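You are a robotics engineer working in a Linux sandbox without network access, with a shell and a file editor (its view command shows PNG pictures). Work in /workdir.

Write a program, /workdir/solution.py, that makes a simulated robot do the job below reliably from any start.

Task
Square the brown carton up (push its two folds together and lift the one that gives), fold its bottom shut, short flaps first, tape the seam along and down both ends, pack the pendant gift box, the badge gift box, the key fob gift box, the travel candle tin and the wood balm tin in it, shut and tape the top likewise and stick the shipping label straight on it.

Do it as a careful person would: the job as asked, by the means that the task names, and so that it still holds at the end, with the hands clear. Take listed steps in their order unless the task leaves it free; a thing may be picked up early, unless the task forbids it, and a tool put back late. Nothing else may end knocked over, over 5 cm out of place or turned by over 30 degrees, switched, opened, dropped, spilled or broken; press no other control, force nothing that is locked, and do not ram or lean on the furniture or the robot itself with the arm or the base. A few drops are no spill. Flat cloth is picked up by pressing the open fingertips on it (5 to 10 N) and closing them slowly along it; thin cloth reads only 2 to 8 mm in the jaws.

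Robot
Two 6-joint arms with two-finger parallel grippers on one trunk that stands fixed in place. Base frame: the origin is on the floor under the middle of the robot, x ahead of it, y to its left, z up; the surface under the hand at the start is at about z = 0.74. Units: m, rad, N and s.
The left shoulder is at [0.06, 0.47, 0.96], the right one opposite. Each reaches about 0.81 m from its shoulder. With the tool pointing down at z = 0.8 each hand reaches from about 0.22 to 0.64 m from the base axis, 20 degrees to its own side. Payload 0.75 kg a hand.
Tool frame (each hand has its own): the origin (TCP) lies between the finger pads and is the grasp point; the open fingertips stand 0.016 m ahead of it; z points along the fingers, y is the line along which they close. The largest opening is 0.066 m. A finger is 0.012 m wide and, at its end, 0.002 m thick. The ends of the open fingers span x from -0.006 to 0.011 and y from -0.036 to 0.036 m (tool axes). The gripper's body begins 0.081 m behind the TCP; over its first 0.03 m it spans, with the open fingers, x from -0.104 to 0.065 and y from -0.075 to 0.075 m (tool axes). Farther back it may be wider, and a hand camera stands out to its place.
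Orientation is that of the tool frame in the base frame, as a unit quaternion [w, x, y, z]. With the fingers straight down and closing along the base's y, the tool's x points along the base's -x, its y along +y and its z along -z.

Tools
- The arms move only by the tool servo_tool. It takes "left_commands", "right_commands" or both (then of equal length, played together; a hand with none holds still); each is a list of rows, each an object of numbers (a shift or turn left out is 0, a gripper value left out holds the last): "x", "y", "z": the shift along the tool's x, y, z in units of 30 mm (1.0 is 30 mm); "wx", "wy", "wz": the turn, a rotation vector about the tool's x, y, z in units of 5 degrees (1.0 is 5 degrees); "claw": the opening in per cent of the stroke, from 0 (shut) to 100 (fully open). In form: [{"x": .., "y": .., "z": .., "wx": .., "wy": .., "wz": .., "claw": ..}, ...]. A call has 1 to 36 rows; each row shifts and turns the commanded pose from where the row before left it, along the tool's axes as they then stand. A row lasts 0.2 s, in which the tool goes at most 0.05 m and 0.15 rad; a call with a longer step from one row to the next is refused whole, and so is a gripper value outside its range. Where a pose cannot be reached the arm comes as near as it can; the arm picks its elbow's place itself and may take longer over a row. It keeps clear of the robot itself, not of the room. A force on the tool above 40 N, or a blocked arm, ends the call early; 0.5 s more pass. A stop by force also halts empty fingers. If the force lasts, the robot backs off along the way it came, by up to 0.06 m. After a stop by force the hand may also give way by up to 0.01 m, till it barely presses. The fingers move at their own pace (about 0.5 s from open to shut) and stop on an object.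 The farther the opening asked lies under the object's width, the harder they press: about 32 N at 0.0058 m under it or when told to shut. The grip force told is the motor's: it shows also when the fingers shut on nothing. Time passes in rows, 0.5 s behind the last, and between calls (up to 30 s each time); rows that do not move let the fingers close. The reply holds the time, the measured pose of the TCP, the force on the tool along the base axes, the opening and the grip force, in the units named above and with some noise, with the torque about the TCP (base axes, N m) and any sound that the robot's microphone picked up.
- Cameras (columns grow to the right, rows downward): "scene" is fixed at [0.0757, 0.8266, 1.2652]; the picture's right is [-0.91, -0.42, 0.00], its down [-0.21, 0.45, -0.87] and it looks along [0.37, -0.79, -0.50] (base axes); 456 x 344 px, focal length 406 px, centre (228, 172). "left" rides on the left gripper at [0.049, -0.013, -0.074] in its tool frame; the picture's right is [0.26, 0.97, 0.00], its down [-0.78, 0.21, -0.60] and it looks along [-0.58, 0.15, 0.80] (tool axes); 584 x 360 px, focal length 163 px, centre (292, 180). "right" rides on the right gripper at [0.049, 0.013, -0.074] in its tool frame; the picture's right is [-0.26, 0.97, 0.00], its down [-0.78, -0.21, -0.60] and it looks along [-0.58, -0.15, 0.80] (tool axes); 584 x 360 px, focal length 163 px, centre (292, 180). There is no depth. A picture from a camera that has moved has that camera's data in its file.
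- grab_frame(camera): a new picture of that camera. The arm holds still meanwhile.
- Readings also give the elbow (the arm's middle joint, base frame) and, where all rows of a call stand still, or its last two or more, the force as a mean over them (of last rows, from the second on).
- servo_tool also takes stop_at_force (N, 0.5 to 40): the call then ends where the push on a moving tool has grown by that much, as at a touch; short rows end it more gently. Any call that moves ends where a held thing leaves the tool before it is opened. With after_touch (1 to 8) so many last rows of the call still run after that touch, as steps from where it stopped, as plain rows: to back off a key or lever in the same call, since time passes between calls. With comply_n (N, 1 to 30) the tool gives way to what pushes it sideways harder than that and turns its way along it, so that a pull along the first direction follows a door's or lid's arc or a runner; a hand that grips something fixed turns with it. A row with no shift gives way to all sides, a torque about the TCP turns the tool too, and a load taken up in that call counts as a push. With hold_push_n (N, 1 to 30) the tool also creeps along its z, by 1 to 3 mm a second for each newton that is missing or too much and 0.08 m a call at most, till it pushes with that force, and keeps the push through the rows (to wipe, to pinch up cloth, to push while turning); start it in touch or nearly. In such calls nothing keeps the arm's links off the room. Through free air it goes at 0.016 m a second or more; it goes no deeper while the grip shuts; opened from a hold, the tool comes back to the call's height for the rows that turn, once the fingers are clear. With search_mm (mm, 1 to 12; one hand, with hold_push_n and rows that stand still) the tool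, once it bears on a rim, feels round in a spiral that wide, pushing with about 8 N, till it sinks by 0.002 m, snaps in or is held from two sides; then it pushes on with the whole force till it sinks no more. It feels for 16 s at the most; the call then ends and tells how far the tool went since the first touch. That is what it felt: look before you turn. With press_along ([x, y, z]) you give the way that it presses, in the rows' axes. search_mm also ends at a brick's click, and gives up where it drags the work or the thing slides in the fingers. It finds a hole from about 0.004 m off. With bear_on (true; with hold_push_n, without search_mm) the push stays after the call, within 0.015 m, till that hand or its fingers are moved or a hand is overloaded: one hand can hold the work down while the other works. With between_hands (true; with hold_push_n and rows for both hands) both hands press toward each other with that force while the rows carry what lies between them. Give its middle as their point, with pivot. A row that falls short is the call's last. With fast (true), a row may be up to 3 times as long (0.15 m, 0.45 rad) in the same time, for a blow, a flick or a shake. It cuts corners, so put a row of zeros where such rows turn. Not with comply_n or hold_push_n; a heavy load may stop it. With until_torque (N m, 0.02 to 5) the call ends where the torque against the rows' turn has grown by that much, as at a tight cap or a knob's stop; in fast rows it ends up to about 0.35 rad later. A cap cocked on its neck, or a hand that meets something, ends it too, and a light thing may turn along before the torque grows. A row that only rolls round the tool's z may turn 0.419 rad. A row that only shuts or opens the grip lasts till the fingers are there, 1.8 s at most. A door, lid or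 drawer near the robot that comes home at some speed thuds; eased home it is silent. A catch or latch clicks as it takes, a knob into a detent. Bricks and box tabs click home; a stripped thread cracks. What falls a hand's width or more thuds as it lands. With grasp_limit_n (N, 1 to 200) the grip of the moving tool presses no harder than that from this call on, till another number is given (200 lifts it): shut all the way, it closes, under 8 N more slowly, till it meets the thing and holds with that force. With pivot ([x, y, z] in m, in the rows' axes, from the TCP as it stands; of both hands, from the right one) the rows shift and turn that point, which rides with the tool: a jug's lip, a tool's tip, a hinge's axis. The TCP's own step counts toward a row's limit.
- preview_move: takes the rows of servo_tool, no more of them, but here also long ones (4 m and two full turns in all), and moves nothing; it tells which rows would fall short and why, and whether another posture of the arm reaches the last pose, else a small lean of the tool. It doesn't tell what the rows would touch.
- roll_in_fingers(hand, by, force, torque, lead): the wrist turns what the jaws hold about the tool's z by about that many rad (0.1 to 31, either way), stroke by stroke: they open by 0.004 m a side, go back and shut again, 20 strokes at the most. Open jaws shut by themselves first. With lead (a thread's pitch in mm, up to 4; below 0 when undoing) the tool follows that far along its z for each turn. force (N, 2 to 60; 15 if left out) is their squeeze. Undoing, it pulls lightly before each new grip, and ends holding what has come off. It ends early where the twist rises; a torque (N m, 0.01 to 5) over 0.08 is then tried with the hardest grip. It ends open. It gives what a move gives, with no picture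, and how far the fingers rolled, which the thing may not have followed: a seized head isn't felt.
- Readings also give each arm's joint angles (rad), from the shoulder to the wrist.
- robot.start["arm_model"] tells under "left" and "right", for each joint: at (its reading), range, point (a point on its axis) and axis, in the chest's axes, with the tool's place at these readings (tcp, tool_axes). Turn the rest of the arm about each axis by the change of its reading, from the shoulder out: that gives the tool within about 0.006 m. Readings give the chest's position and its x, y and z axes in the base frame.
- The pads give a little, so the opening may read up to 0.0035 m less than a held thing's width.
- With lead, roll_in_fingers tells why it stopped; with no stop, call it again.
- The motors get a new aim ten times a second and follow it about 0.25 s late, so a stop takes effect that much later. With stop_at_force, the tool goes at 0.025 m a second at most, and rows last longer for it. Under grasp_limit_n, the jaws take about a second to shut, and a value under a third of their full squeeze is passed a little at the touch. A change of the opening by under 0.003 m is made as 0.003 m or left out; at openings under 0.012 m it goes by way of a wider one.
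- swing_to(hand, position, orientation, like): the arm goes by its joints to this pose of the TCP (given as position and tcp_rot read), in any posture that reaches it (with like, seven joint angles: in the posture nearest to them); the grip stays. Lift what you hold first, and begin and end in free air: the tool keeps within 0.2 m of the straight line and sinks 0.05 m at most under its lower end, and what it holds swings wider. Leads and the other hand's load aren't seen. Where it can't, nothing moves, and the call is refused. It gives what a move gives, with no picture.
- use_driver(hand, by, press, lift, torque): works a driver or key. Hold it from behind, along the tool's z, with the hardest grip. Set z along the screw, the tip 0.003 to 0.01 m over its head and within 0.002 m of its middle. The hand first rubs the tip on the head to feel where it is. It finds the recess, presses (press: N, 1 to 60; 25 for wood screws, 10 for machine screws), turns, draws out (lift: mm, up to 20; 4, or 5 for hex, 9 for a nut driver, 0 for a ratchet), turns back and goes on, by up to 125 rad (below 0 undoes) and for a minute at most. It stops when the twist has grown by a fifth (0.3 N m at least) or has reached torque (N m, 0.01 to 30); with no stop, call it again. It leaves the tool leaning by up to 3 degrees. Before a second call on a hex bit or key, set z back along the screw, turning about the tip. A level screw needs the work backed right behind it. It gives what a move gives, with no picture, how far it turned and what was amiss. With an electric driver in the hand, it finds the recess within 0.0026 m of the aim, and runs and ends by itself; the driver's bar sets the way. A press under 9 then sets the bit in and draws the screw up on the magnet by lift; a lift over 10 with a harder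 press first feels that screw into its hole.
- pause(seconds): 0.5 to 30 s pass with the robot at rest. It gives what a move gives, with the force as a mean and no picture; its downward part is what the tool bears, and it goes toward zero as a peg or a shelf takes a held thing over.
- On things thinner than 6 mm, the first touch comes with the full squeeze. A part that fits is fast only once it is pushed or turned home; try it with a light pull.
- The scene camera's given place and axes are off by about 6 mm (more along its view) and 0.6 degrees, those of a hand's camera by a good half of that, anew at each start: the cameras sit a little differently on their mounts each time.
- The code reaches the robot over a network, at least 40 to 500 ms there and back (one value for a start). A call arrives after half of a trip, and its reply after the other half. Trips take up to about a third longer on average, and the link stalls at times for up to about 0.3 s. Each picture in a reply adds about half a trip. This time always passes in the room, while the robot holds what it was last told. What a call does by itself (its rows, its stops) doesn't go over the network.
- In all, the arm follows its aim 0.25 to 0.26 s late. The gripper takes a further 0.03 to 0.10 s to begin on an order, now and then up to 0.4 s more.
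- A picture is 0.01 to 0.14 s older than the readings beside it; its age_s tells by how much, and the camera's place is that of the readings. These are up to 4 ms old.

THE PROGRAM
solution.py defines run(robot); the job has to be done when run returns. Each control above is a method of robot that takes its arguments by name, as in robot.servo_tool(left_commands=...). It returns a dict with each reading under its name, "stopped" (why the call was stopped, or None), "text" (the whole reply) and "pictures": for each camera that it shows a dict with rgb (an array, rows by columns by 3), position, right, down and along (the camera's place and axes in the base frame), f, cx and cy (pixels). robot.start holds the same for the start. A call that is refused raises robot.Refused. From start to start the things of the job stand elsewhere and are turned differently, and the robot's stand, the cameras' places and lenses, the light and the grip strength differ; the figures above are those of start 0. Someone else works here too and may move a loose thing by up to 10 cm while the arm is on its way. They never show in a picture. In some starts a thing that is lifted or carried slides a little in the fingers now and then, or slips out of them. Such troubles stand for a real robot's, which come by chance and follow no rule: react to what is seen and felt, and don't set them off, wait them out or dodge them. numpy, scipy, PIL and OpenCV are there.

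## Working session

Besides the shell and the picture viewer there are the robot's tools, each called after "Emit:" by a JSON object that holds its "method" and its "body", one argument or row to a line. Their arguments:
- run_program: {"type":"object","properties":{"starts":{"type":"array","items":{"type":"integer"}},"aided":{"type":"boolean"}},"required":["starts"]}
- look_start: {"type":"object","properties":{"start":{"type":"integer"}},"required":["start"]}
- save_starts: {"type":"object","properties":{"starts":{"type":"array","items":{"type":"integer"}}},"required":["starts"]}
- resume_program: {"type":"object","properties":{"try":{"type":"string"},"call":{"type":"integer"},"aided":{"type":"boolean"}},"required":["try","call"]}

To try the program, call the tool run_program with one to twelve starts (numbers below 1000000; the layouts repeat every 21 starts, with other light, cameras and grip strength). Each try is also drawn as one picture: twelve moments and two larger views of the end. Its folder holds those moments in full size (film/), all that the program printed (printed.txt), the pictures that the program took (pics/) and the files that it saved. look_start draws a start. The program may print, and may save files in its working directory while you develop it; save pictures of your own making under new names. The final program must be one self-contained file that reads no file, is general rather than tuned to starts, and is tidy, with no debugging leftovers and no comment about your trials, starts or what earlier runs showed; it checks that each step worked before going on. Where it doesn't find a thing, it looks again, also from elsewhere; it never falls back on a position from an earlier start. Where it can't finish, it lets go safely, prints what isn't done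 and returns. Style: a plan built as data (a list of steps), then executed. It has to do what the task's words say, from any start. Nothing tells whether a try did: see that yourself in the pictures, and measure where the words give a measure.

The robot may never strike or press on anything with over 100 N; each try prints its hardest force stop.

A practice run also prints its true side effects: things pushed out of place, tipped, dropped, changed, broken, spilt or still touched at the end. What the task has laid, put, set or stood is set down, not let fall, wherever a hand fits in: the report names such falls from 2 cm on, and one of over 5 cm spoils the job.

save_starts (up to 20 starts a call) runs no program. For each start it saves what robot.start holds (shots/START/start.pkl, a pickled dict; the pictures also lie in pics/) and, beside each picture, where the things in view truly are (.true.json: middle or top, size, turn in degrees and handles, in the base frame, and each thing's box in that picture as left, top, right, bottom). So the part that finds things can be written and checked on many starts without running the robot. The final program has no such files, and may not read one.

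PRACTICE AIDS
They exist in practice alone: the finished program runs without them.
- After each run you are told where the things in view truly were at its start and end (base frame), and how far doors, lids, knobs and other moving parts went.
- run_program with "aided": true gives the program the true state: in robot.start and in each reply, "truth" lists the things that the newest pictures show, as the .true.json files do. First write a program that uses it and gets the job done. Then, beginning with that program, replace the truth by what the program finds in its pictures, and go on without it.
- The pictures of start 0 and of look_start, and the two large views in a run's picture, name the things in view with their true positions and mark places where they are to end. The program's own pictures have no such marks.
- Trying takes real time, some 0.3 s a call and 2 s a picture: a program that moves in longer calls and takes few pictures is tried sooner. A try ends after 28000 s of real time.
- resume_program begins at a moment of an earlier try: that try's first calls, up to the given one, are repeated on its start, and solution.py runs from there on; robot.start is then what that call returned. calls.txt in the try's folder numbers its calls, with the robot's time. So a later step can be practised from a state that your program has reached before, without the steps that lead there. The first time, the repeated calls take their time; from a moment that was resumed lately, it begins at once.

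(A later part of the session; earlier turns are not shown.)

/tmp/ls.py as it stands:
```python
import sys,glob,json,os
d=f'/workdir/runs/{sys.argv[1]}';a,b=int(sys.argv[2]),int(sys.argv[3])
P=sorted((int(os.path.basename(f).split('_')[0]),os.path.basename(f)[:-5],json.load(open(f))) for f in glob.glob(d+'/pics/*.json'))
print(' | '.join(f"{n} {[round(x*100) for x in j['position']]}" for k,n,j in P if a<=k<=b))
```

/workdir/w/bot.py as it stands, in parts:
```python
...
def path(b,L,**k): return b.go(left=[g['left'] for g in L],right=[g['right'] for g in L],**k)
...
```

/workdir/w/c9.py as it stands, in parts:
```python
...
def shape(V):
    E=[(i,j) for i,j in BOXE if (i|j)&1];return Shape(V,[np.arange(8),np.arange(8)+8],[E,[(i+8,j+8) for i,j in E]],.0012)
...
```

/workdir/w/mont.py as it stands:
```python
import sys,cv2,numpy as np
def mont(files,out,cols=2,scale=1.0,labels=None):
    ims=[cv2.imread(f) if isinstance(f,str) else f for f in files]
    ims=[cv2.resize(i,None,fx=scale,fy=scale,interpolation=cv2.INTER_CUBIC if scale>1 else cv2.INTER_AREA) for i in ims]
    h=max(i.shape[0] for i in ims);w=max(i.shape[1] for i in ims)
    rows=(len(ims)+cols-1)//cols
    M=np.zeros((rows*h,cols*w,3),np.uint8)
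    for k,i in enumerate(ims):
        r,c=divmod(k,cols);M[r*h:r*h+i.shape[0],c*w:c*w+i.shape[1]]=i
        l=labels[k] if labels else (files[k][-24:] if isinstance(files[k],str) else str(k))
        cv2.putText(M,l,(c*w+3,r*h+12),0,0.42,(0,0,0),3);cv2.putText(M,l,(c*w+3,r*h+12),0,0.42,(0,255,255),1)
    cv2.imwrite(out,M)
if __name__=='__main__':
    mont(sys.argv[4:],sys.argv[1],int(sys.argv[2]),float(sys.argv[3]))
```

View /workdir/runs/120_start195/film.png

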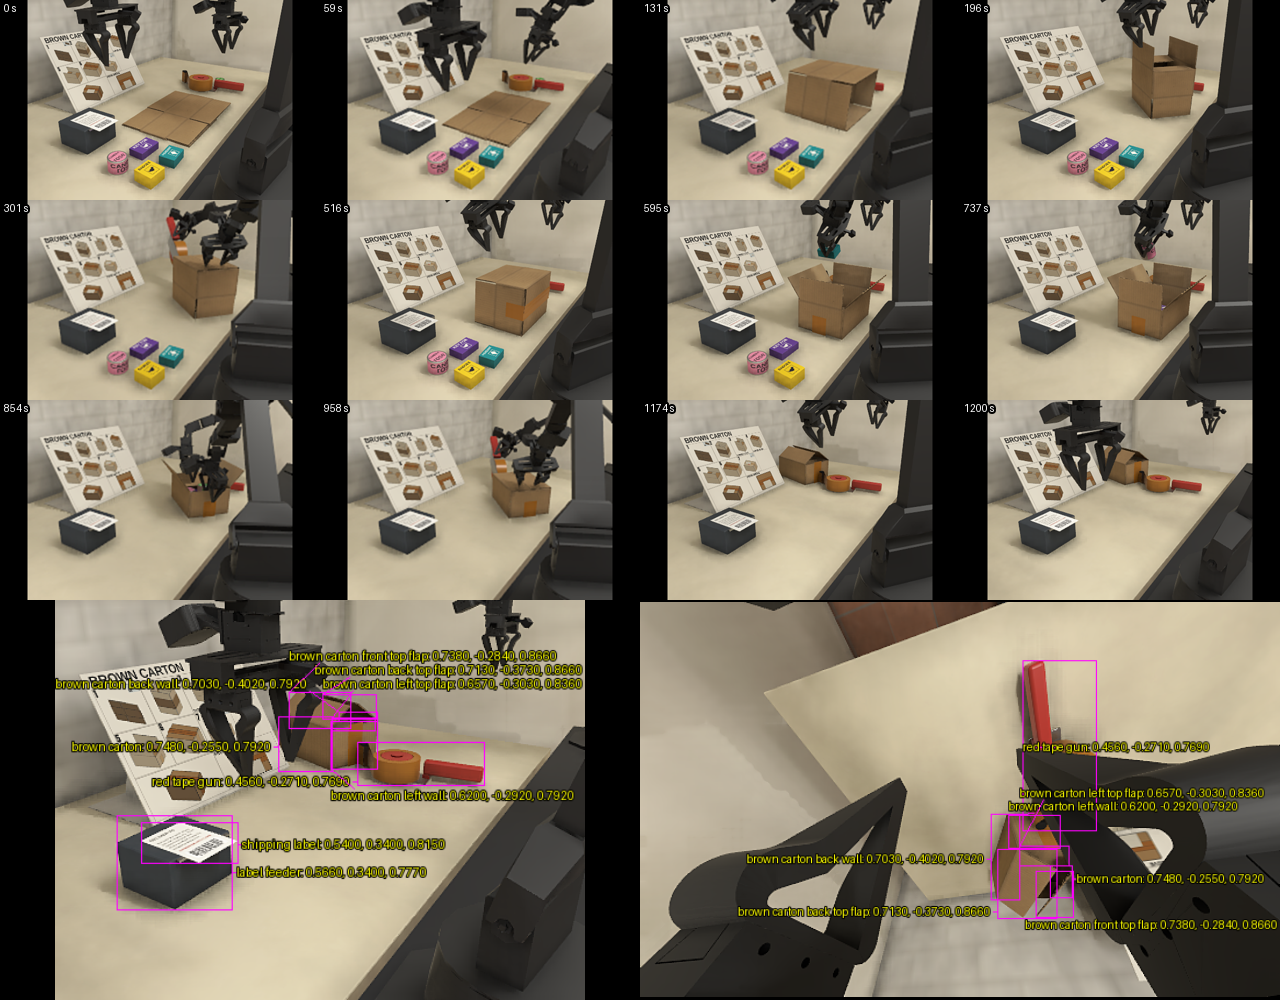

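```bash
cd /workdir && cat w/src/8_taping*; cat w/src/9_plan*
```

```text
# ---------------------------------------------------------------- taping

GRIP = shift(0.05, 0, -0.005) @ axes(X, -Y, -Z) @ turn(Y, 35)
REARING = vec(0.348, -0.315, TABLE)
GUN_HULL = np.vstack([drum(*ROLLER[:2], ROLLER_RADIUS, (-0.029, 0.025))[0], TAPE_ROLL.corners,
                      block((0.06, 0.2), (-0.02, 0.03), (-0.029,))])


def gun_goal(job, gun, push=0 * Z):
    """The right hand's goal that puts the gun at this pose.

    A gun that has cocked in the jaws is left so, and only its roller is brought to its place.
    """
    cocked = turn_about(ROLLER, Z, -np.degrees(np.arcsin(job.gun_in_tool[1, 0])))
    return Goal(gun @ cocked @ inv(job.gun_in_tool), np.array(push, float), apply(job.gun_in_tool, ROLLER))


def reared(lying, t, lift=0):
    """The gun on its way from lying flat (t = 0) to standing on its roller (t = 1).

    It is drawn back meanwhile, so that the hand clears the carton, and swings to the right of the
    forearm's line, so that the wrist does not pass through straight.
    """
    lying = shift(min(1, 4 * t) * np.minimum(REARING - place(lying), 0) * (X + Y)) @ lying
    swing = np.clip(heading(place(lying) - SHOULDER["right"]) - 33 - heading(lying[:3, 0]), -50, -10)
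    gun = lying @ turn_about(HUB, Z, swing * t) @ turn_about(ROLLER, Y, 45 * t) @ turn_about(ROLLER, X, 55 * t ** 3)
    return shift(0, 0, TABLE + lift - apply(gun, GUN_HULL)[:, 2].min()) @ gun


def see_gun(job):
    """Bring the gun's pose in the hand up to date; tells whether it could be made out."""
    rig = job.rig
    if rig.gap("right") < EMPTY:
        raise Trouble("the tape gun has slipped from the hand")
    view, tool, found = rig.look("right"), rig.tool("right"), []
    for cock in (0, -7, 7, -14, 14):
        guess = job.gun_in_tool @ turn_about(place(GRIP), Z, cock)
        result = fit_world([view], [HANDLE_AND_HUB], lambda x: tool @ nudge(x) @ guess,
                           (0.003, 0.002, 0.003, 0.02, 0.08, 0.08), reaches=(40, 30, 20, 12, 6, 4, 4))
        found.append((result.share * result.hits, nudge(result.x) @ guess))
        if cock == 0 and result.share > 0.6:
            break
    score, pose = best_of(found)
    if score > 20:
        job.gun_in_tool = pose
    return score > 20


def take_gun(job):
    """Grip the handle and rear the gun up on its roller, since it would twist out if lifted flat."""
    rig, arm = job.rig, job.rig.arms["right"]
    lying = approach(job, "right", GUN, lambda pose: Goal(shift(0.09 * Z) @ pose @ GRIP))
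    if job.gun_home is None:
        job.gun_home = lying
    rig.move({"right": Goal(shift(0.03 * Z) @ lying @ GRIP)}, claw=62)
    rig.settle("right")
    rig.move({"right": Goal(lying @ GRIP)}, step=0.01)
    rig.settle("right")
    rig.grip("right", 0)
    job.gun_in_tool = inv(rig.tool("right")) @ lying
    if not (0.015 < rig.gap("right") < 0.026 and see_gun(job)):
        raise Trouble("the hand has missed the tape gun")
    job.put_back["right"] = put_gun_back
    arm.weight, arm.weight_at = GUN_WEIGHT / 2, apply(job.gun_in_tool, GUN_BALANCE)
    rig.move(*[{"right": gun_goal(job, reared(lying, t, 0.002 * t))} for t in np.linspace(0.1, 1, 10)], swivel=0.05)
    arm.weight = GUN_WEIGHT
    rig.move({"right": gun_goal(job, reared(lying, 1, 0.05))})
    see_gun(job)


def put_gun_back(job):
    rig, arm, lying = job.rig, job.rig.arms["right"], job.gun_home
    see_gun(job)
    rig.move({"right": gun_goal(job, reared(lying, 1, 0.05))}, step=0.025)
    see_gun(job)
    rig.move({"right": gun_goal(job, reared(lying, 1, 0.002))}, step=0.012)
    arm.weight = GUN_WEIGHT / 2
    rig.move(*[{"right": gun_goal(job, reared(lying, t, 0.002 * t))} for t in np.linspace(0.9, 0.1, 9)], swivel=0.05)
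    see_gun(job)
    rig.move({"right": gun_goal(job, lying)}, swivel=0.05)
    arm.weight, job.gun_home = 0, None
    job.put_back.clear()
    rig.grip("right", 70)
    rig.nudge(right=vec(-0.01, 0, 0.09))


@dataclass(frozen=True)
class Spot:
    """A point of the tape's way, in the carton's level frame, and how far the gun leans ahead there.

    `facing` is 0 on the first end wall, 90 on top and 180 on the last.
    """
    along_seam: float
    height: float
    facing: float
    lean: float

    def point(self):
        return vec(0, self.along_seam, self.height)

    def normal(self):
        return vec(0, -cos(self.facing), sin(self.facing))


WAITING = Spot(-END - 0.06, TOP + 0.02, 90, 0)
FIRST_WALL = [Spot(-END, TOP - depth, 0, lean)
              for depth, lean in ((0.051, -52), (0.042, -52), (0.026, -54), (0.008, -55))]
FIRST_EDGE = [Spot(-END, TOP, facing, lean) for facing, lean in ((0, -54), (30, -36), (60, -18), (90, 0))]
SEAM = [Spot(s, TOP, 90, max(0, 100 * s)) for s in np.linspace(-0.1, 0.1, 11)]
LAST_EDGE = [Spot(END, TOP, facing, lean) for facing, lean in ((90, 10), (120, 27), (150, 44), (180, 60))]
LAST_WALL = [Spot(END, TOP - depth, 180, 60) for depth in (0.007, 0.026, 0.044)]
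DOWN_THE_ENDS = [Spot(s * END, TOP - depth, 90 + 90 * s, 0) for s in (-1, 1) for depth in np.linspace(0.014, 0.05, 13)]


def rolling(job, spot, force=0, clear=0):
    """The stage with the roller pressed on a spot, or held clear of it."""
    deck, roller = job.carton.deck(), spot.point() + spot.normal() * (ROLLER_RADIUS + 0.001 + clear)
    gun = deck @ shift(roller) @ turn(X, -spot.lean) @ axes(-Z, -Y, -X) @ shift(-ROLLER)
    return {"right": gun_goal(job, gun, along(deck, -force * spot.normal()))}


def dab(job, spot, hardest=11):
    """Press the roller on a spot of a wall, ever harder, till the tape is heard to run.

    Each time the gun gives in the jaws, it is lifted off and sighted anew.
    """
    rig, forces = job.rig, [force for force in (1, 2, 3, 3, 4, 4, 5, 5, 7, 9, 11) if force <= hardest]
    while forces:
        rig.move(rolling(job, spot, clear=0.008), step=0.01, swivel=0.06)
        see_gun(job)
        rig.move(rolling(job, spot, clear=0.008))
        rig.settle("right")
        rig.heard("rip")
        gap, aim = rig.gap("right"), spot
        while forces and rig.gap("right") < gap + 0.0006:
            rig.move(rolling(job, aim, forces.pop(0)), step=0.004)
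            if rig.heard("rip"):
                forces.clear()
            else:
                too_high = aim.height + rig.miss("right")[2] - spot.height
                aim = replace(aim, height=aim.height - 0.6 * too_high)
        rig.move(rolling(job, aim), rolling(job, aim, clear=0.008), step=0.008)


def stroke(job, spots):
    """Roll the tape on along the top, at the height where the roller feels it."""
    rig = job.rig
    for inward in (0, 0.007, 0.014):
        first = replace(spots[0], along_seam=spots[0].along_seam + inward)
        rig.move(rolling(job, first, clear=0.008), step=0.015)
        see_gun(job)
        rig.move(rolling(job, first, clear=0.008))
        rig.settle("right")
        rig.move(rolling(job, first), rolling(job, first, 6), step=0.004)
        slid_off_the_edge = norm(rig.miss("right")[:2]) > 0.01
        if not slid_off_the_edge:
            break
        rig.move(rolling(job, spots[0], clear=0.015), step=0.008)
    felt = np.clip(rig.miss("right")[2], -0.01, 0)
    rig.move(*[rolling(job, spot, 6, felt) for spot in [first] + spots[1:]], step=0.007)
    rig.move(rolling(job, spots[-1]), rolling(job, spots[-1], clear=0.008), step=0.008)


def hold_seam(job):
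    """Press both long flaps down, one with each finger of the left hand."""
    rig, deck = job.rig, job.carton.deck()

    def holding(height, force=0):
        way = pointing(vec(0, -sin(36), -cos(36)), Y)
        return {"left": tip(vec(0, 0.07, TOP + height), way, -Z * force).moved(deck)}

    rig.travel(holding(0.1), claw=90)
    rig.move(holding(0.06))
    rig.settle("left")
    rig.move(holding(0.04, 4), holding(0.002, 12), holding(0.002, 22), step=0.008)
    if abs(rig.miss("left")[2]) > 0.012:
        raise Trouble("the long flaps do not lie flat")


def hold_flap(job):
    """Move the left hand out of the gun's way, to press on the far flap alone."""
    rig, deck = job.rig, job.carton.deck()

    def holding(height, force=0):
        way = pointing(tilted(DOWN, 50, 48)[:3, 2], -X)
        return {"left": tip(vec(0.058, 0.02, TOP + height), way, -Z * force).moved(deck)}

    rig.nudge(left=along(deck, vec(0, 0, 0.001)))
    rig.nudge(left=along(deck, vec(0.01, 0.03, 0.05)))
    rig.travel(holding(0.05), claw=0)
    rig.move(holding(0.002), holding(0.002, 18), step=0.012)


def cut(job):
    """Tip the gun back, so that the tape lies over the blade, and draw it away till the tape parts."""
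    rig, spot = job.rig, Spot(END, TOP - 0.05, 180, 35)
    rig.heard("snap")
    rig.move(rolling(job, spot, clear=0.025), step=0.01, swivel=0.05)
    for height in (0.05, 0.08, 0.11):
        rig.move(rolling(job, replace(spot, height=TOP + height), clear=0.025), step=0.015)
        if rig.heard("snap"):
            return


def leave_carton(job):
    """Take the gun up, over the carton and back to its place."""
    rig = job.rig
    roller = apply(inv(job.carton.deck()) @ rig.goal("right").pose @ job.gun_in_tool, ROLLER)
    if roller[2] < TOP + 0.04:
        rig.nudge(right=Z * (TOP + 0.04 - roller[2]))
    over_the_top = [rolling(job, SEAM[5], clear=0.04)] if roller[1] > 0 else []
    rig.move(*over_the_top, rolling(job, WAITING), step=0.025)
    job.put_back["right"] = put_gun_back
    put_gun_back(job)


def lay_strip(job):
    """Lay a strip up one end wall, along the seam and down the other.

    The roller's height is unsure by some millimetres, so the strip's start gets a second, lighter dab.
    """
    rig = job.rig
    locate(job, GUN, ["right"])
    hold_seam(job)
    take_gun(job)
    rig.move(rolling(job, WAITING), step=0.025)
    job.put_back["right"] = leave_carton
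    rig.move(rolling(job, FIRST_WALL[0], clear=0.025), step=0.025)
    for spot, hardest in zip(FIRST_WALL, (11, 5, 11, 11)):
        dab(job, spot, hardest)
    rig.move(*[rolling(job, spot, clear=0.01) for spot in FIRST_EDGE], swivel=0.035)
    stroke(job, SEAM[:6])
    hold_flap(job)
    stroke(job, SEAM[4:] + [replace(SEAM[-1], along_seam=0.103)])
    rig.move(*[rolling(job, spot, clear=0.01) for spot in LAST_EDGE], swivel=0.06)
    for spot in LAST_WALL:
        dab(job, spot)
    cut(job)
    job.carton = job.carton.folded(LONG, 90)
    rig.nudge(left=Z * 0.001)
    rig.nudge(left=vec(0, 0.1, 0.06))
    rig.travel({"left": REST})
    leave_carton(job)
    rig.travel({"right": REST}, claw=100)


def is_taped(job):
    """Look at the seam from both ends; tape shows as a change of colour from the card beside it."""
    watch(job)
    views = track(job, HANDS, [job.carton.folded(LONG, angle) for angle in (90, 49)], flaps=(5, 0))
    if job.carton.long_flaps().min() < 80:
        return False
    rig, deck = job.rig, job.carton.deck()
    rig.travel({"left": tip(vec(0, 0.16, 0.1), pointing(vec(0, -0.4, -1), -Z)).moved(deck),
                "right": tip(vec(0, -0.17, 0.1), pointing(vec(0.5, 0.5, -1), -Z)).moved(deck)})
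    views += [rig.look(hand) for hand in HANDS]
    watch(job)

    def taped(spot, view):
        point = spot.point()
        if along(deck, spot.normal()) @ unit(place(view.pose) - apply(deck, point)) < 0.15:
            return False
        pixels = view.pixel(view.local(apply(deck, point + block((-0.045, -0.012, 0.012, 0.045), (0,), (0,)))))[None]
        colours = np.array([sample(image, pixels)[0] for image in (view.u, view.v, np.log(view.bright))])
        change = norm(colours[:, 1:3].mean(1) - colours[:, ::3].mean(1))
        return change > 0.15 and colours[2].min() > -1.2

    return all([any([taped(spot, view) for view in views]) for spot in SEAM + DOWN_THE_ENDS])


def tape(job, site):
    """Tape the upper seam, with the carton at the `site` where the gun reaches both its ends."""
    if job.carton.long_flaps().min() > 80 and is_taped(job):
        return
    distance, angle = apart(job.carton.deck(), site)
    if distance > 0.025 or angle > 0.15:
        slew(job, site)
    lay_strip(job)
    if not is_taped(job):
        raise Trouble("the tape does not stick all the way")


# ---------------------------------------------------------------- the plan

BOTTOM_UP, TOP_UP = (level(0.41, -0.085, height, 47) for height in (STANDING, SEATED))
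LABEL_PLACE = level(0.031, 0, TOP, 180)
PLAN = [
    ("look round and calibrate the arms", survey),
    ("square the carton up", square_up),
    ("stand it bottom up", roll, 0, 90, (-0.035, 0.032, 0.008), level(0.385, 0, STANDING), -Z),
    ("fold the bottom's short flaps", fold_short_flaps, BOTTOM_UP),
    ("fold the bottom's long flaps", fold_long_flaps, BOTTOM_UP),
    ("tape the bottom", tape, BOTTOM_UP),
    ("turn the carton straight", slew, level(0.41, 0, STANDING)),
    ("lay it on its side", roll, 90, 0, (-0.035, 0.028, 0), level(0.345, 0.02, ON_ITS_SIDE), X),
    ("stand it on its bottom", roll, 9, -81, (0.026, 0.034, 0), level(0.36, 0.045, SEATED), Z),
    ("open the top wide", spread_long_flaps),
    ("pack the pendant gift box", pack, PENDANT, level(0.037, 0, FLOOR)),
    ("pack the badge gift box", pack, BADGE, level(-0.036, 0, FLOOR, 180)),
    ("pack the key fob gift box", pack, KEY_FOB, level(-0.03, 0, FLOOR + 2 * BADGE.height, 180)),
    ("pack the travel candle tin", pack, CANDLE, level(0.0425, 0.001, FLOOR + 2 * PENDANT.height)),
    ("pack the wood balm tin", pack, BALM, level(-0.02, 0.002, FLOOR + 2 * (BADGE.height + KEY_FOB.height), 90)),
    ("fold the top's short flaps", fold_short_flaps, TOP_UP),
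    ("fold the top's long flaps", fold_long_flaps, TOP_UP),
    ("tape the top", tape, TOP_UP),
    ("lay the label on", lay_label, LABEL_PLACE),
    ("press the label down", press_label, LABEL_PLACE),
]


def withdraw(job, hand):
    """Open a hand where it is, lift it clear of the work and bring it to rest."""
    rig = job.rig
    rig.arms[hand].weight = 0
    rig.swing(hand, rig.joints(hand))
    rig.grip(hand, 100)
    with suppress(Trouble):
        rig.nudge(**{hand: along(rig.goal(hand).pose, -0.015 * Z)})
        while rig.goal(hand).pose[2, 3] < 1:
            rig.nudge(**{hand: 0.04 * Z})
    rig.swing(hand, vec(*REST))


def let_go(job):
    """Put back what the hands hold, and bring them clear; a hand that holds nothing goes first."""
    for hand in sorted(HANDS, key=lambda hand: hand in job.put_back):
        for _ in range(2):
            with suppress(Trouble, job.rig.robot.Refused):
                if hand in job.put_back:
                    job.put_back[hand](job)
                    job.put_back.clear()
        with suppress(Trouble, job.rig.robot.Refused):
            withdraw(job, hand)
    job.put_back.clear()


def carry_out(job, name, action, *arguments):
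    """Try a step up to five times; tells whether it worked."""
    for attempt in range(5):
        try:
            if attempt and job.carton is not None and job.carton.squared > 30:
                watch(job)
                track(job, squared=3, flaps=(8, 0))
            action(job, *arguments)
            return True
        except (Trouble, job.rig.robot.Refused) as why:
            print(f"Could not {name}: {why}.")
            let_go(job)
    return False


def run(robot):
    job = Job(robot)
    for number, step in enumerate(PLAN):
        if not carry_out(job, *step):
            print("Not done:", "; ".join(name for name, *_ in PLAN[number:]))
            return
    print("The carton is packed, taped and labelled.")
```

```bash
cd /workdir && python3 /tmp/ls.py 120_start195 640 800; sed -n '640,790p' runs/120_start195/calls.txt | cut -c1-150 | awk 'NR%1==0' | head -160 | cut -c1-110 | paste - - | cut -c1-220
```

```text
641_right [40, -30, 85] | 644_right [49, -39, 99] | 649_right [56, -35, 89] | 658_right [56, -35, 90] | 668_right [57, -35, 92] | 682_right [57, -35, 92] | 689_right [56, -34, 94] | 697_right [55, -34, 96] | 706_right [41, -20, 106] | 717_right [38, -17, 107] | 725_right [14, 6, 96] | 739_right [14, 6, 96] | 748_right [14, 6, 96] | 758_right [15, 5, 95] | 771_right [51, -29, 108] | 773_right [50, -36, 102] | 776_right [39, -28, 86] | 783_left [30, 18, 112] | 784_right [31, -28, 112] | 794_left [30, 18, 112] | 795_right [30, -28, 112] | 796_scene [2, 81, 116]
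640 994.0 s servo_tool	641 994.9 s servo_tool
642 995.1 s grab_frame	643 996.2 s servo_tool
644 997.1 s servo_tool	645 998.1 s servo_tool
646 999.0 s servo_tool	647 1000.1 s servo_tool
648 1001.7 s servo_tool	649 1002.8 s servo_tool
650 1003.0 s grab_frame	651 1004.2 s servo_tool
652 1005.3 s servo_tool	653 1006.2 s servo_tool
654 1007.1 s servo_tool	655 1008.4 s servo_tool
656 1014.9 s servo_tool	657 1015.8 s servo_tool
658 1016.1 s grab_frame	659 1017.4 s servo_tool
660 1018.3 s servo_tool	661 1019.6 s servo_tool
662 1023.5 s servo_tool	663 1024.8 s servo_tool
664 1025.9 s servo_tool	665 1027.2 s servo_tool
666 1030.8 s servo_tool	667 1032.7 s servo_tool
668 1033.8 s servo_tool	669 1034.0 s grab_frame
670 1035.1 s servo_tool	671 1036.1 s servo_tool
672 1037.4 s servo_tool	673 1043.3 s servo_tool
674 1044.7 s servo_tool	675 1048.6 s servo_tool
676 1049.5 s servo_tool	677 1049.7 s grab_frame
678 1050.7 s servo_tool	679 1051.7 s servo_tool
680 1052.6 s servo_tool	681 1053.8 s servo_tool
682 1054.8 s servo_tool	683 1055.7 s servo_tool
684 1056.6 s servo_tool	685 1057.5 s servo_tool
686 1058.5 s servo_tool	687 1059.4 s servo_tool
688 1060.7 s servo_tool	689 1061.5 s servo_tool
690 1061.7 s grab_frame	691 1062.8 s servo_tool
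692 1063.7 s servo_tool	693 1064.7 s servo_tool
694 1065.6 s servo_tool	695 1066.8 s servo_tool
696 1067.7 s servo_tool	697 1069.0 s servo_tool
698 1070.2 s servo_tool	699 1070.3 s grab_frame
700 1071.4 s servo_tool	701 1072.3 s servo_tool
702 1073.5 s servo_tool	703 1074.4 s servo_tool
704 1075.3 s servo_tool	705 1076.2 s servo_tool
706 1077.1 s servo_tool	707 1078.5 s servo_tool
708 1079.6 s servo_tool	709 1079.8 s grab_frame
710 1080.8 s servo_tool	711 1081.8 s servo_tool
712 1082.7 s servo_tool	713 1083.6 s servo_tool
714 1084.8 s servo_tool	715 1086.1 s servo_tool
716 1088.6 s servo_tool	717 1090.7 s servo_tool
718 1091.8 s servo_tool	719 1093.7 s servo_tool
720 1096.8 s servo_tool	721 1101.2 s servo_tool
722 1101.4 s grab_frame	723 1106.1 s servo_tool
724 1106.3 s grab_frame	725 1108.1 s servo_tool
726 1115.1 s servo_tool	727 1115.3 s grab_frame
728 1116.6 s servo_tool	729 1118.0 s servo_tool
730 1119.8 s servo_tool	731 1126.9 s servo_tool
732 1129.5 s servo_tool	733 1129.7 s grab_frame
734 1130.1 s grab_frame	735 1134.6 s swing_to
736 1135.5 s servo_tool	737 1136.5 s servo_tool
738 1137.9 s swing_to	739 1138.9 s swing_to
740 1139.8 s servo_tool	741 1140.8 s servo_tool
742 1142.0 s swing_to	743 1144.8 s servo_tool
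744 1145.0 s grab_frame	745 1145.3 s grab_frame
746 1145.7 s grab_frame	747 1149.5 s swing_to
748 1150.5 s servo_tool	749 1151.4 s servo_tool
750 1152.9 s swing_to	751 1153.8 s swing_to
752 1154.7 s servo_tool	753 1155.7 s servo_tool
754 1157.0 s swing_to	755 1159.5 s servo_tool
756 1159.7 s grab_frame	757 1160.0 s grab_frame
758 1160.3 s grab_frame	759 1163.3 s swing_to
760 1164.2 s servo_tool	761 1165.1 s servo_tool
762 1166.6 s swing_to	763 1167.5 s swing_to
764 1168.4 s servo_tool	765 1169.3 s servo_tool
766 1170.7 s swing_to	767 1173.2 s servo_tool
768 1173.4 s grab_frame	769 1173.7 s grab_frame
770 1174.0 s grab_frame	771 1177.9 s swing_to
772 1178.8 s servo_tool	773 1179.7 s servo_tool
774 1181.4 s swing_to	775 1182.3 s swing_to
776 1183.2 s servo_tool	777 1184.2 s servo_tool
778 1185.5 s swing_to	779 1188.0 s servo_tool
780 1188.2 s grab_frame	781 1188.5 s grab_frame
782 1188.9 s grab_frame	783 1192.5 s swing_to
784 1193.4 s servo_tool	785 1194.3 s servo_tool
786 1195.7 s swing_to	787 1196.7 s swing_to
788 1197.6 s servo_tool	789 1198.5 s servo_tool
790 1199.8 s swing_to	
```

```bash
cd /workdir && cat w/src/5_motion*
```

```text
# ---------------------------------------------------------------- motion

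STIFFNESS = vec(75, 250, 220, 75, 150, 13)            # N m / rad
FRICTION = vec(1.8, 13.0, 8.0, 4.0, 4.0, 3.8) / 1000  # rad that a joint trails its command
SAG = vec(0, 0.045, 0.016, 0.113, 0.13, 0)            # rad / m of the hand's lever
TIP = vec(0.003, 0, 0.016)
FINGER = 0.033
EMPTY = 0.012                                         # jaws closer than this hold no load


@dataclass
class Goal:
    """A true pose of the tool, and the force that it is to push with at a point of the tool."""
    pose: np.ndarray
    push: np.ndarray = field(default_factory=lambda: np.zeros(3))
    at: np.ndarray = field(default_factory=TIP.copy)

    def moved(self, T):
        return replace(self, pose=T @ self.pose, push=along(T, self.push))

    def toward(self, other, t):
        pose = blend(self.pose @ shift(other.at), other.pose @ shift(other.at), t) @ shift(-other.at)
        return Goal(pose, (1 - t) * self.push + t * other.push, other.at)


def tip(point, way, push=0 * Z, at=TIP):
    """The goal that brings the fingertips (or the tool's point `at`) to a point."""
    return Goal(shift(point) @ attitude(way) @ shift(-at), np.array(push, float), at)


def steps(A, B, step, swivel):
    """How many steps of at most this length (m) and turn (rad) lead from one pose to another."""
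    return int(max(np.divide(apart(A, B), (step, swivel)))) + 1


class Arm:
    """Turns true joint angles into commands that allow for offsets, friction, sag and loads."""

    def __init__(self, hand, read):
        self.hand = hand
        self.offset = np.zeros(6)
        self.weight, self.weight_at = 0, np.zeros(3)
        self.anchor(read)

    def anchor(self, q):
        self.q = self.strained = q
        self.goal = Goal(forward(self.hand, q))
        self.sent = forward(self.hand, q - self.offset)
        self.slack, self.trim = np.zeros(6), np.zeros(6)

    def solve(self, pose, near=None):
        q = inverse(self.hand, pose, self.q if near is None else near)
        read = q - self.offset
        if apart(forward(self.hand, q), pose)[0] > 0.004 or (read < JOINT_LOW).any() or (read > JOINT_HIGH).any():
            raise Trouble(f"the {self.hand} arm cannot reach {place(pose).round(2)}")
        return q

    def command(self, q, goal):
        load = torques(self.hand, q, goal.at, goal.push) + torques(self.hand, q, self.weight_at, Z * self.weight)
        strained = q + self.trim + load / STIFFNESS
        self.slack = np.clip(self.slack + (strained - self.strained) / 0.0015, -1, 1)
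        self.q, self.goal, self.strained = q, goal, strained
        lift = SAG * torques(self.hand, q, -Z * 0.12, Z)
        return forward(self.hand, strained - self.offset + self.slack * FRICTION + lift)

    def row(self, pose):
        step, self.sent = inv(self.sent) @ pose, pose
        values = np.r_[place(step) / 0.03, np.degrees(rotvec(step)) / 5]
        return dict(zip(("x", "y", "z", "wx", "wy", "wz"), values.tolist()))


class Rig:
    """The robot's arms, cameras and microphone."""

    def __init__(self, robot):
        self.robot, self.reading, self.sounds = robot, robot.start, []
        self.calibration = Calibration()
        self.arms = {hand: Arm(hand, self.read(hand)) for hand in HANDS}
        self.whites = {name: View(picture).white for name, picture in robot.start["pictures"].items()}

    def call(self, tool, **arguments):
        reply = getattr(self.robot, tool)(**arguments)
        self.sounds += [line for line in reply["text"].splitlines() if line.startswith("heard")]
        if "left_position" in reply:
            self.reading = reply
        return reply

    def heard(self, sound):
        """Whether this sound has come since it was last asked."""
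        heard, self.sounds = any(sound in line for line in self.sounds), []
        return heard

    def read(self, hand):
        return np.delete(self.reading[hand + "_joint angles"], 2)

    def joints(self, hand):
        return self.read(hand) + self.arms[hand].offset

    def tool(self, hand):
        return forward(hand, self.joints(hand))

    def goal(self, hand):
        return self.arms[hand].goal

    def gap(self, hand):
        return self.reading[hand + "_finger_gap"]

    def adopt(self, calibration):
        self.calibration = calibration
        for hand, arm in self.arms.items():
            change, arm.offset = calibration.offset[hand] - arm.offset, calibration.offset[hand]
            arm.q, arm.strained = arm.q + change, arm.strained + change
            arm.goal = Goal(forward(hand, arm.q))

    def look(self, camera):
        view = View(self.call("grab_frame", camera=camera)["pictures"][camera], self.whites[camera])
        view.camera = camera
        if camera in HANDS:
            view.joints = self.read(camera)
            view.in_tool = inv(forward(camera, view.joints)) @ view.told
        view.pose = self.calibration.pose(view)
        return view

    def send(self, tracks, claw, **options):
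        """Send tracks as rows; returns why the robot stopped, if it did."""
        poses = {hand: [self.arms[hand].command(*step) for step in track] for hand, track in tracks.items()}
        rows = {hand: [] for hand in tracks}
        for step in zip(*poses.values()):
            ends = {hand: (self.arms[hand].sent, pose) for hand, pose in zip(poses, step)}
            parts = max(steps(*pair, 0.045, 0.14) for pair in ends.values())
            for hand, pair in ends.items():
                rows[hand] += [self.arms[hand].row(blend(*pair, (k + 1) / parts)) for k in range(parts)]
        for hand, opening in claw.items():
            if opening is not None:
                rows[hand][0]["claw"] = float(opening)
        for first in range(0, max(map(len, rows.values())), 36):
            commands = {hand + "_commands": rows[hand][first:first + 36] for hand in rows}
            reply = self.call("servo_tool", **commands, **options)
            if reply["stopped"] or "out of reach" in reply["text"]:
                return reply["stopped"] or "a pose is out of reach"

    def play(self, tracks, claw=None, **options):
        """Play, for each hand, a list of (joint angles, goal); the lists are equally long.

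        Joint friction alone can read as a force stop, so a move is taken up again while it gets on.
        A stop halts empty jaws too, so a loaded hand is shut anew to tell whether it still has its load.
        """
        claw = claw if isinstance(claw, dict) else dict.fromkeys(tracks, claw)
        idle, stalls = {hand: (arm.q, arm.goal) for hand, arm in self.arms.items()}, 0
        while why := self.send(tracks, claw, **options):
            for hand, arm in self.arms.items():
                self.swing(hand, self.joints(hand))
                if arm.weight:
                    self.send({hand: [(arm.q, arm.goal)]}, {hand: 0})
            distances = sum(norm([q - self.joints(hand) for q, _ in track], axis=1) for hand, track in tracks.items())
            stalls += distances.argmin() < 2
            if stalls > 3 or any(arm.weight and self.gap(hand) < EMPTY for hand, arm in self.arms.items()):
                raise Blocked(why)
            tracks = {hand: tracks.get(hand, [idle[hand]] * len(distances))[distances.argmin():] for hand in HANDS}

    def move(self, *stages, step=0.02, swivel=0.08, **options):
        """Go in straight lines through stages, each of them a goal for one hand or both."""
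        tracks = {hand: [(self.arms[hand].q, self.goal(hand))] for hand in stages[0]}
        for stage in stages:
            n = max(steps(tracks[hand][-1][1].pose, stage[hand].pose, step, swivel) for hand in tracks)
            for hand, track in tracks.items():
                q, start = track[-1]
                for k in range(n):
                    goal = start.toward(stage[hand], (k + 1) / n)
                    track.append((self.arms[hand].solve(goal.pose, q), goal))
        self.play({hand: track[1:] for hand, track in tracks.items()}, **options)

    def travel(self, *stages, step=0.035, swivel=0.12, **options):
        """Go through free air by the joints; a stage gives each hand a goal or joint angles."""
        tracks = {hand: [self.arms[hand].q] for hand in stages[0]}
        for stage in stages:
            ends, n = {}, 1
            for hand, track in tracks.items():
                end = stage[hand]
                ends[hand] = self.arms[hand].solve(end.pose, track[-1]) if isinstance(end, Goal) else np.array(end)
                poses = [forward(hand, q) for q in np.linspace(track[-1], ends[hand], 11)]
                n = max(n, *[steps(*pair, step / 10, swivel / 10) for pair in zip(poses, poses[1:])])
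            for hand, track in tracks.items():
                track += list(np.linspace(track[-1], ends[hand], n + 1)[1:])
        for hand in tracks:
            self.arms[hand].trim = np.zeros(6)
        self.play({h: [(q, Goal(forward(h, q))) for q in track[1:]] for h, track in tracks.items()}, **options)

    def swing(self, hand, q):
        """A joint move by the robot itself: it can flip the wrist, and it sets the command anew."""
        arm = self.arms[hand]
        arm.anchor(q)
        arm.sent = arm.command(q, arm.goal)
        for _ in range(2):
            why = self.call("swing_to", hand=hand, position=place(arm.sent).tolist(),
                            orientation=np.roll(Rotation.from_matrix(arm.sent[:3, :3]).as_quat(), 1).tolist(),
                            like=np.insert(q - arm.offset, 2, 0).tolist())["stopped"]
            if not why:
                return
        arm.anchor(self.joints(hand))
        raise Blocked(why)

    def hold(self, *hands, **options):
        self.play({hand: [(self.arms[hand].q, self.goal(hand))] for hand in hands}, **options)

    def grip(self, hand, opening, limit=200):
        self.hold(hand, claw=opening, grasp_limit_n=limit)

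    def miss(self, hand):
        """How far the point that the goal is about lies from where it should."""
        goal = self.goal(hand)
        return apply(self.tool(hand), goal.at) - apply(goal.pose, goal.at)

    def settle(self, *hands, within=0.0012):
        """Take out what friction has left, in free air."""
        for _ in range(3):
            astray = [hand for hand in hands if norm(self.miss(hand)) > within]
            if not astray:
                return
            for hand in astray:
                self.arms[hand].trim += 0.7 * (self.arms[hand].q - self.joints(hand))
            self.hold(*astray)

    def nudge(self, step=0.02, claw=None, **shifts):
        """Shift hands from their goals, and end their push."""
        self.move({h: Goal(shift(d) @ self.goal(h).pose) for h, d in shifts.items()}, step=step, claw=claw)
```

```bash
cd /workdir && python3 - <<'E'
import sys,cv2
sys.path.insert(0,'w')
from mont import mont
fs=['649','658','668','682','689','697','706','717','725','739','748','758','771','773','776','784']
mont([cv2.imread(f'runs/120_start195/pics/{f}_right.png')[:300,92:492] for f in fs],'w/a.png',4,0.95,fs)
E
ls runs/120_start195/film; ls runs/120_start195
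```

```text
00_0s.png
01_59s.png
02_131s.png
03_196s.png
04_301s.png
05_516s.png
06_595s.png
07_737s.png
08_854s.png
09_958s.png
10_1174s.png
11_1200s.png
calls.txt
film
film.png
pics
printed.txt
solution.py
```

View /workdir/w/a.png

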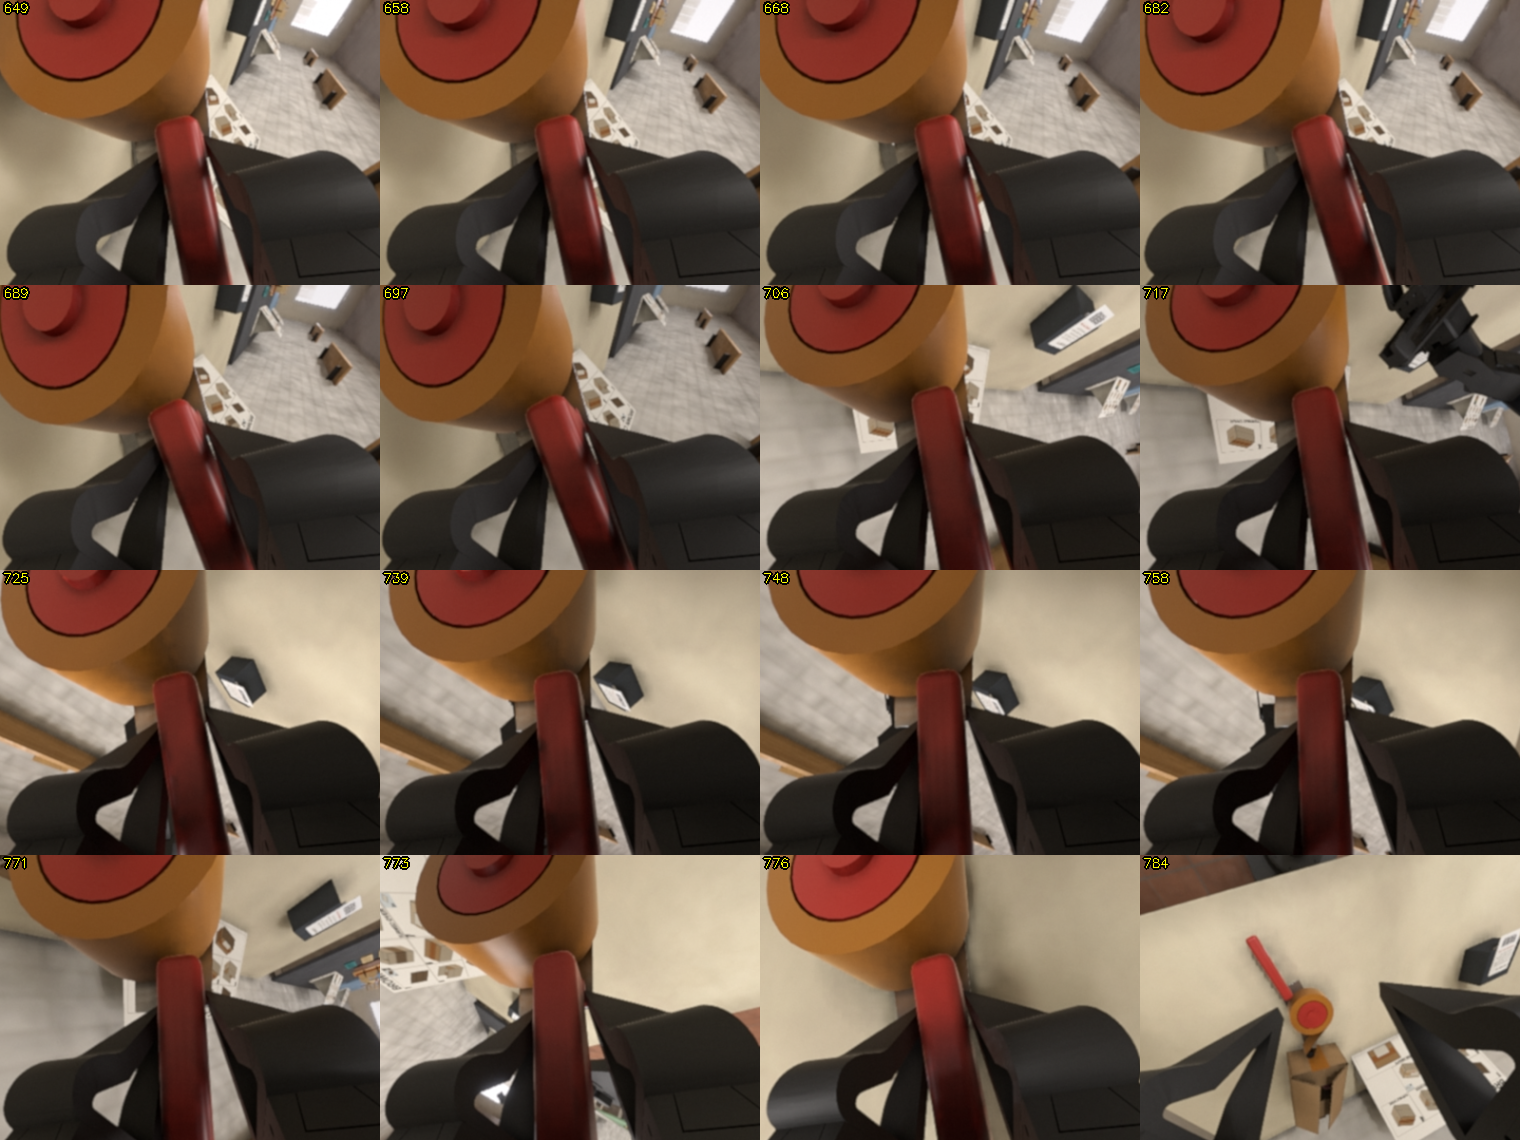

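```bash
cd /workdir && python3 - <<'E'
import sys,cv2,numpy as np
d='runs/120_start195/pics/'
a=cv2.resize(cv2.imread(d+'784_right.png')[120:320,200:360],None,fx=4,fy=4,interpolation=cv2.INTER_CUBIC)
b=cv2.resize(cv2.imread(d+'796_scene.png')[50:183,170:350],None,fx=6,fy=6,interpolation=cv2.INTER_CUBIC)
b=cv2.resize(b,(int(b.shape[1]*800/b.shape[0]),800))
cv2.imwrite('w/a.png',np.hstack([a,b]))
E
for s in 201 207 222; do echo == $s; grep -n grab_frame runs/120_start$s/calls.txt | tail -45 | awk '{printf "%s ", $1}' | sed 's/[0-9]*://g'; echo; done; cat w/mk.py
```

```text
== 201
447 451 455 464 465 466 477 499 500 501 544 545 546 552 561 564 568 578 585 603 612 624 634 647 657 676 678 681 687 688 690 691 694 698 710 711 718 723 726 729 740 749 750 751 753 
== 207
480 481 482 492 496 501 509 510 511 523 545 546 547 590 591 592 598 603 606 610 618 628 646 655 668 678 686 698 715 717 720 726 727 729 730 733 737 746 747 754 765 774 775 776 778 
== 222
507 515 516 517 526 548 549 550 584 585 586 593 603 606 610 620 630 645 653 661 674 687 697 711 718 731 739 759 761 764 770 771 773 774 777 781 792 793 799 804 815 824 825 826 828 
"""mk.py LAST [run state first] < extra"""
import sys,glob,zlib,base64,pickle,os
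src=''.join(open(f).read() for f in sorted(glob.glob('/workdir/w/src/*.py')))
if sys.argv[1]=='final': open('/workdir/solution.py','w').write(src);sys.exit()
for a,b in [('print(f"Could not {name}: {why}.")','; failed(job, why)'),('packed = thing.shows(rig.look(hand), foot @ shift(0, 0, thing.height))','; item(job, thing, hand)'),
    ('on_top = inv(job.carton.deck()) @ see_label(job, job.carton.deck() @ berth)','; lab(job, "right")')]:
    assert a in src,a
    src=src.replace(a,a+b)
src=src.replace('    if best[0] < 0.58:','    print(" m%.2f"%best[0],end="")\n    if best[0] < 0.58:')
last=int(sys.argv[1]);state='';first=0
if len(sys.argv)>2:
    d=f'/workdir/runs/{sys.argv[2]}';b=open(f'{d}/state_{sys.argv[3]}.pkl','rb').read();state=base64.b64encode(zlib.compress(b)).decode()
    first=int(sys.argv[4] if len(sys.argv)>4 else sys.argv[3]) if (len(sys.argv)>4 or sys.argv[3].isdigit()) else 99;print('resume',os.path.basename(d),'call',pickle.loads(b)[0])
extra='' if sys.stdin.isatty() else sys.stdin.read()
s=src+open('/workdir/w/dev.py').read()+f'STATE={state!r};FIRST={first};LAST={last}\n'+extra
compile(s,'s','exec');open('/workdir/solution.py','w').write(s)
```

View /workdir/w/a.png

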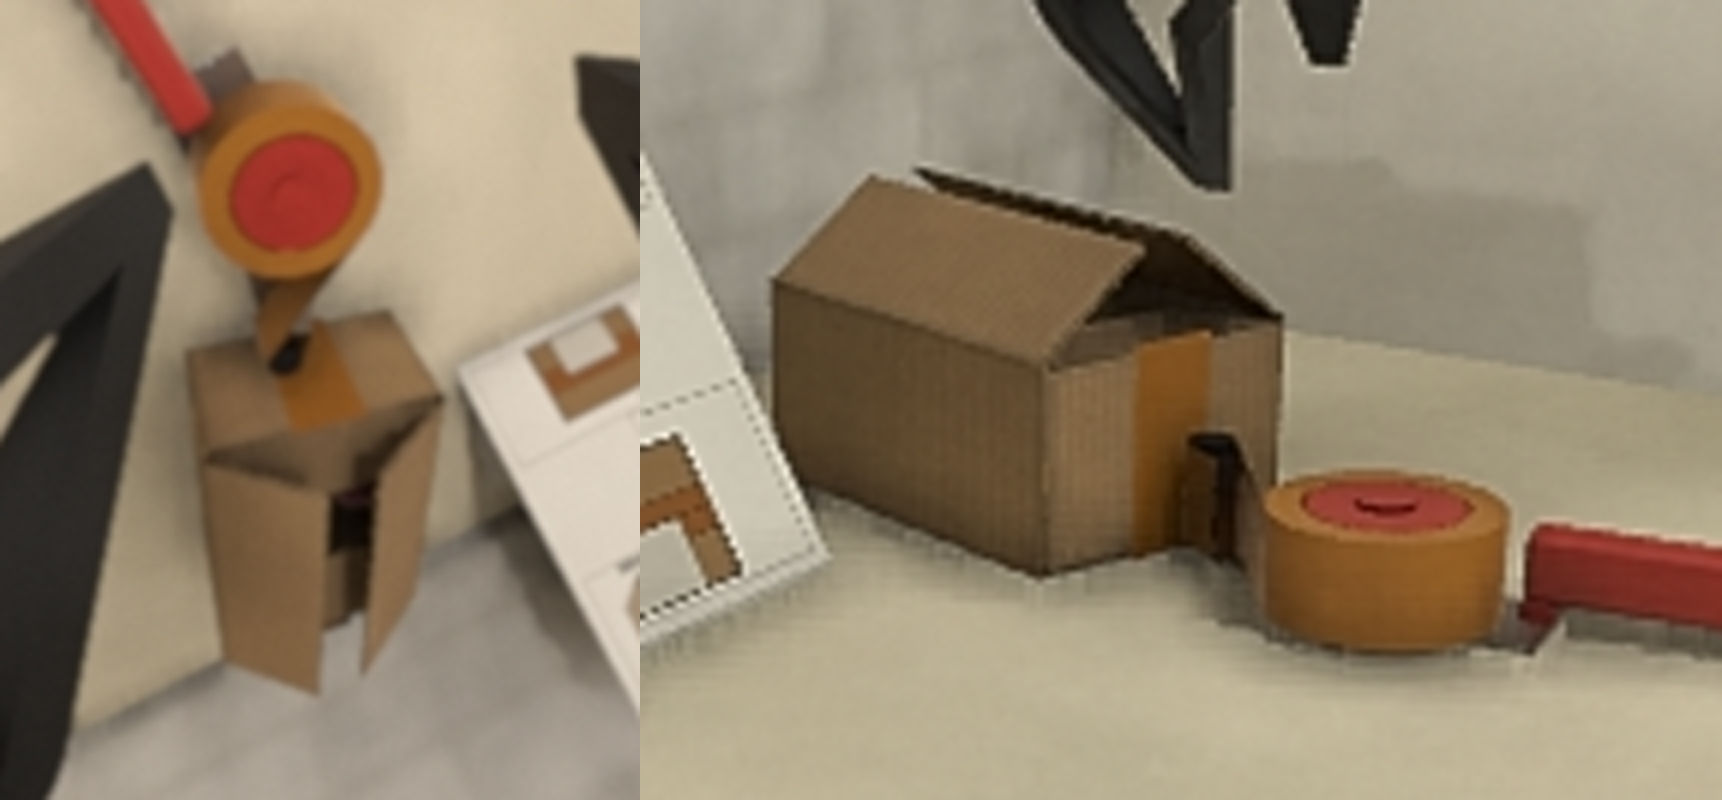

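```bash
cd /workdir && cat > solution.py <<'E'
def run(robot):
    print(robot.start["text"][:1500])
    for camera in ("scene", "left", "right"):
        robot.grab_frame(camera=camera)
E
```

```text
(no output)
```

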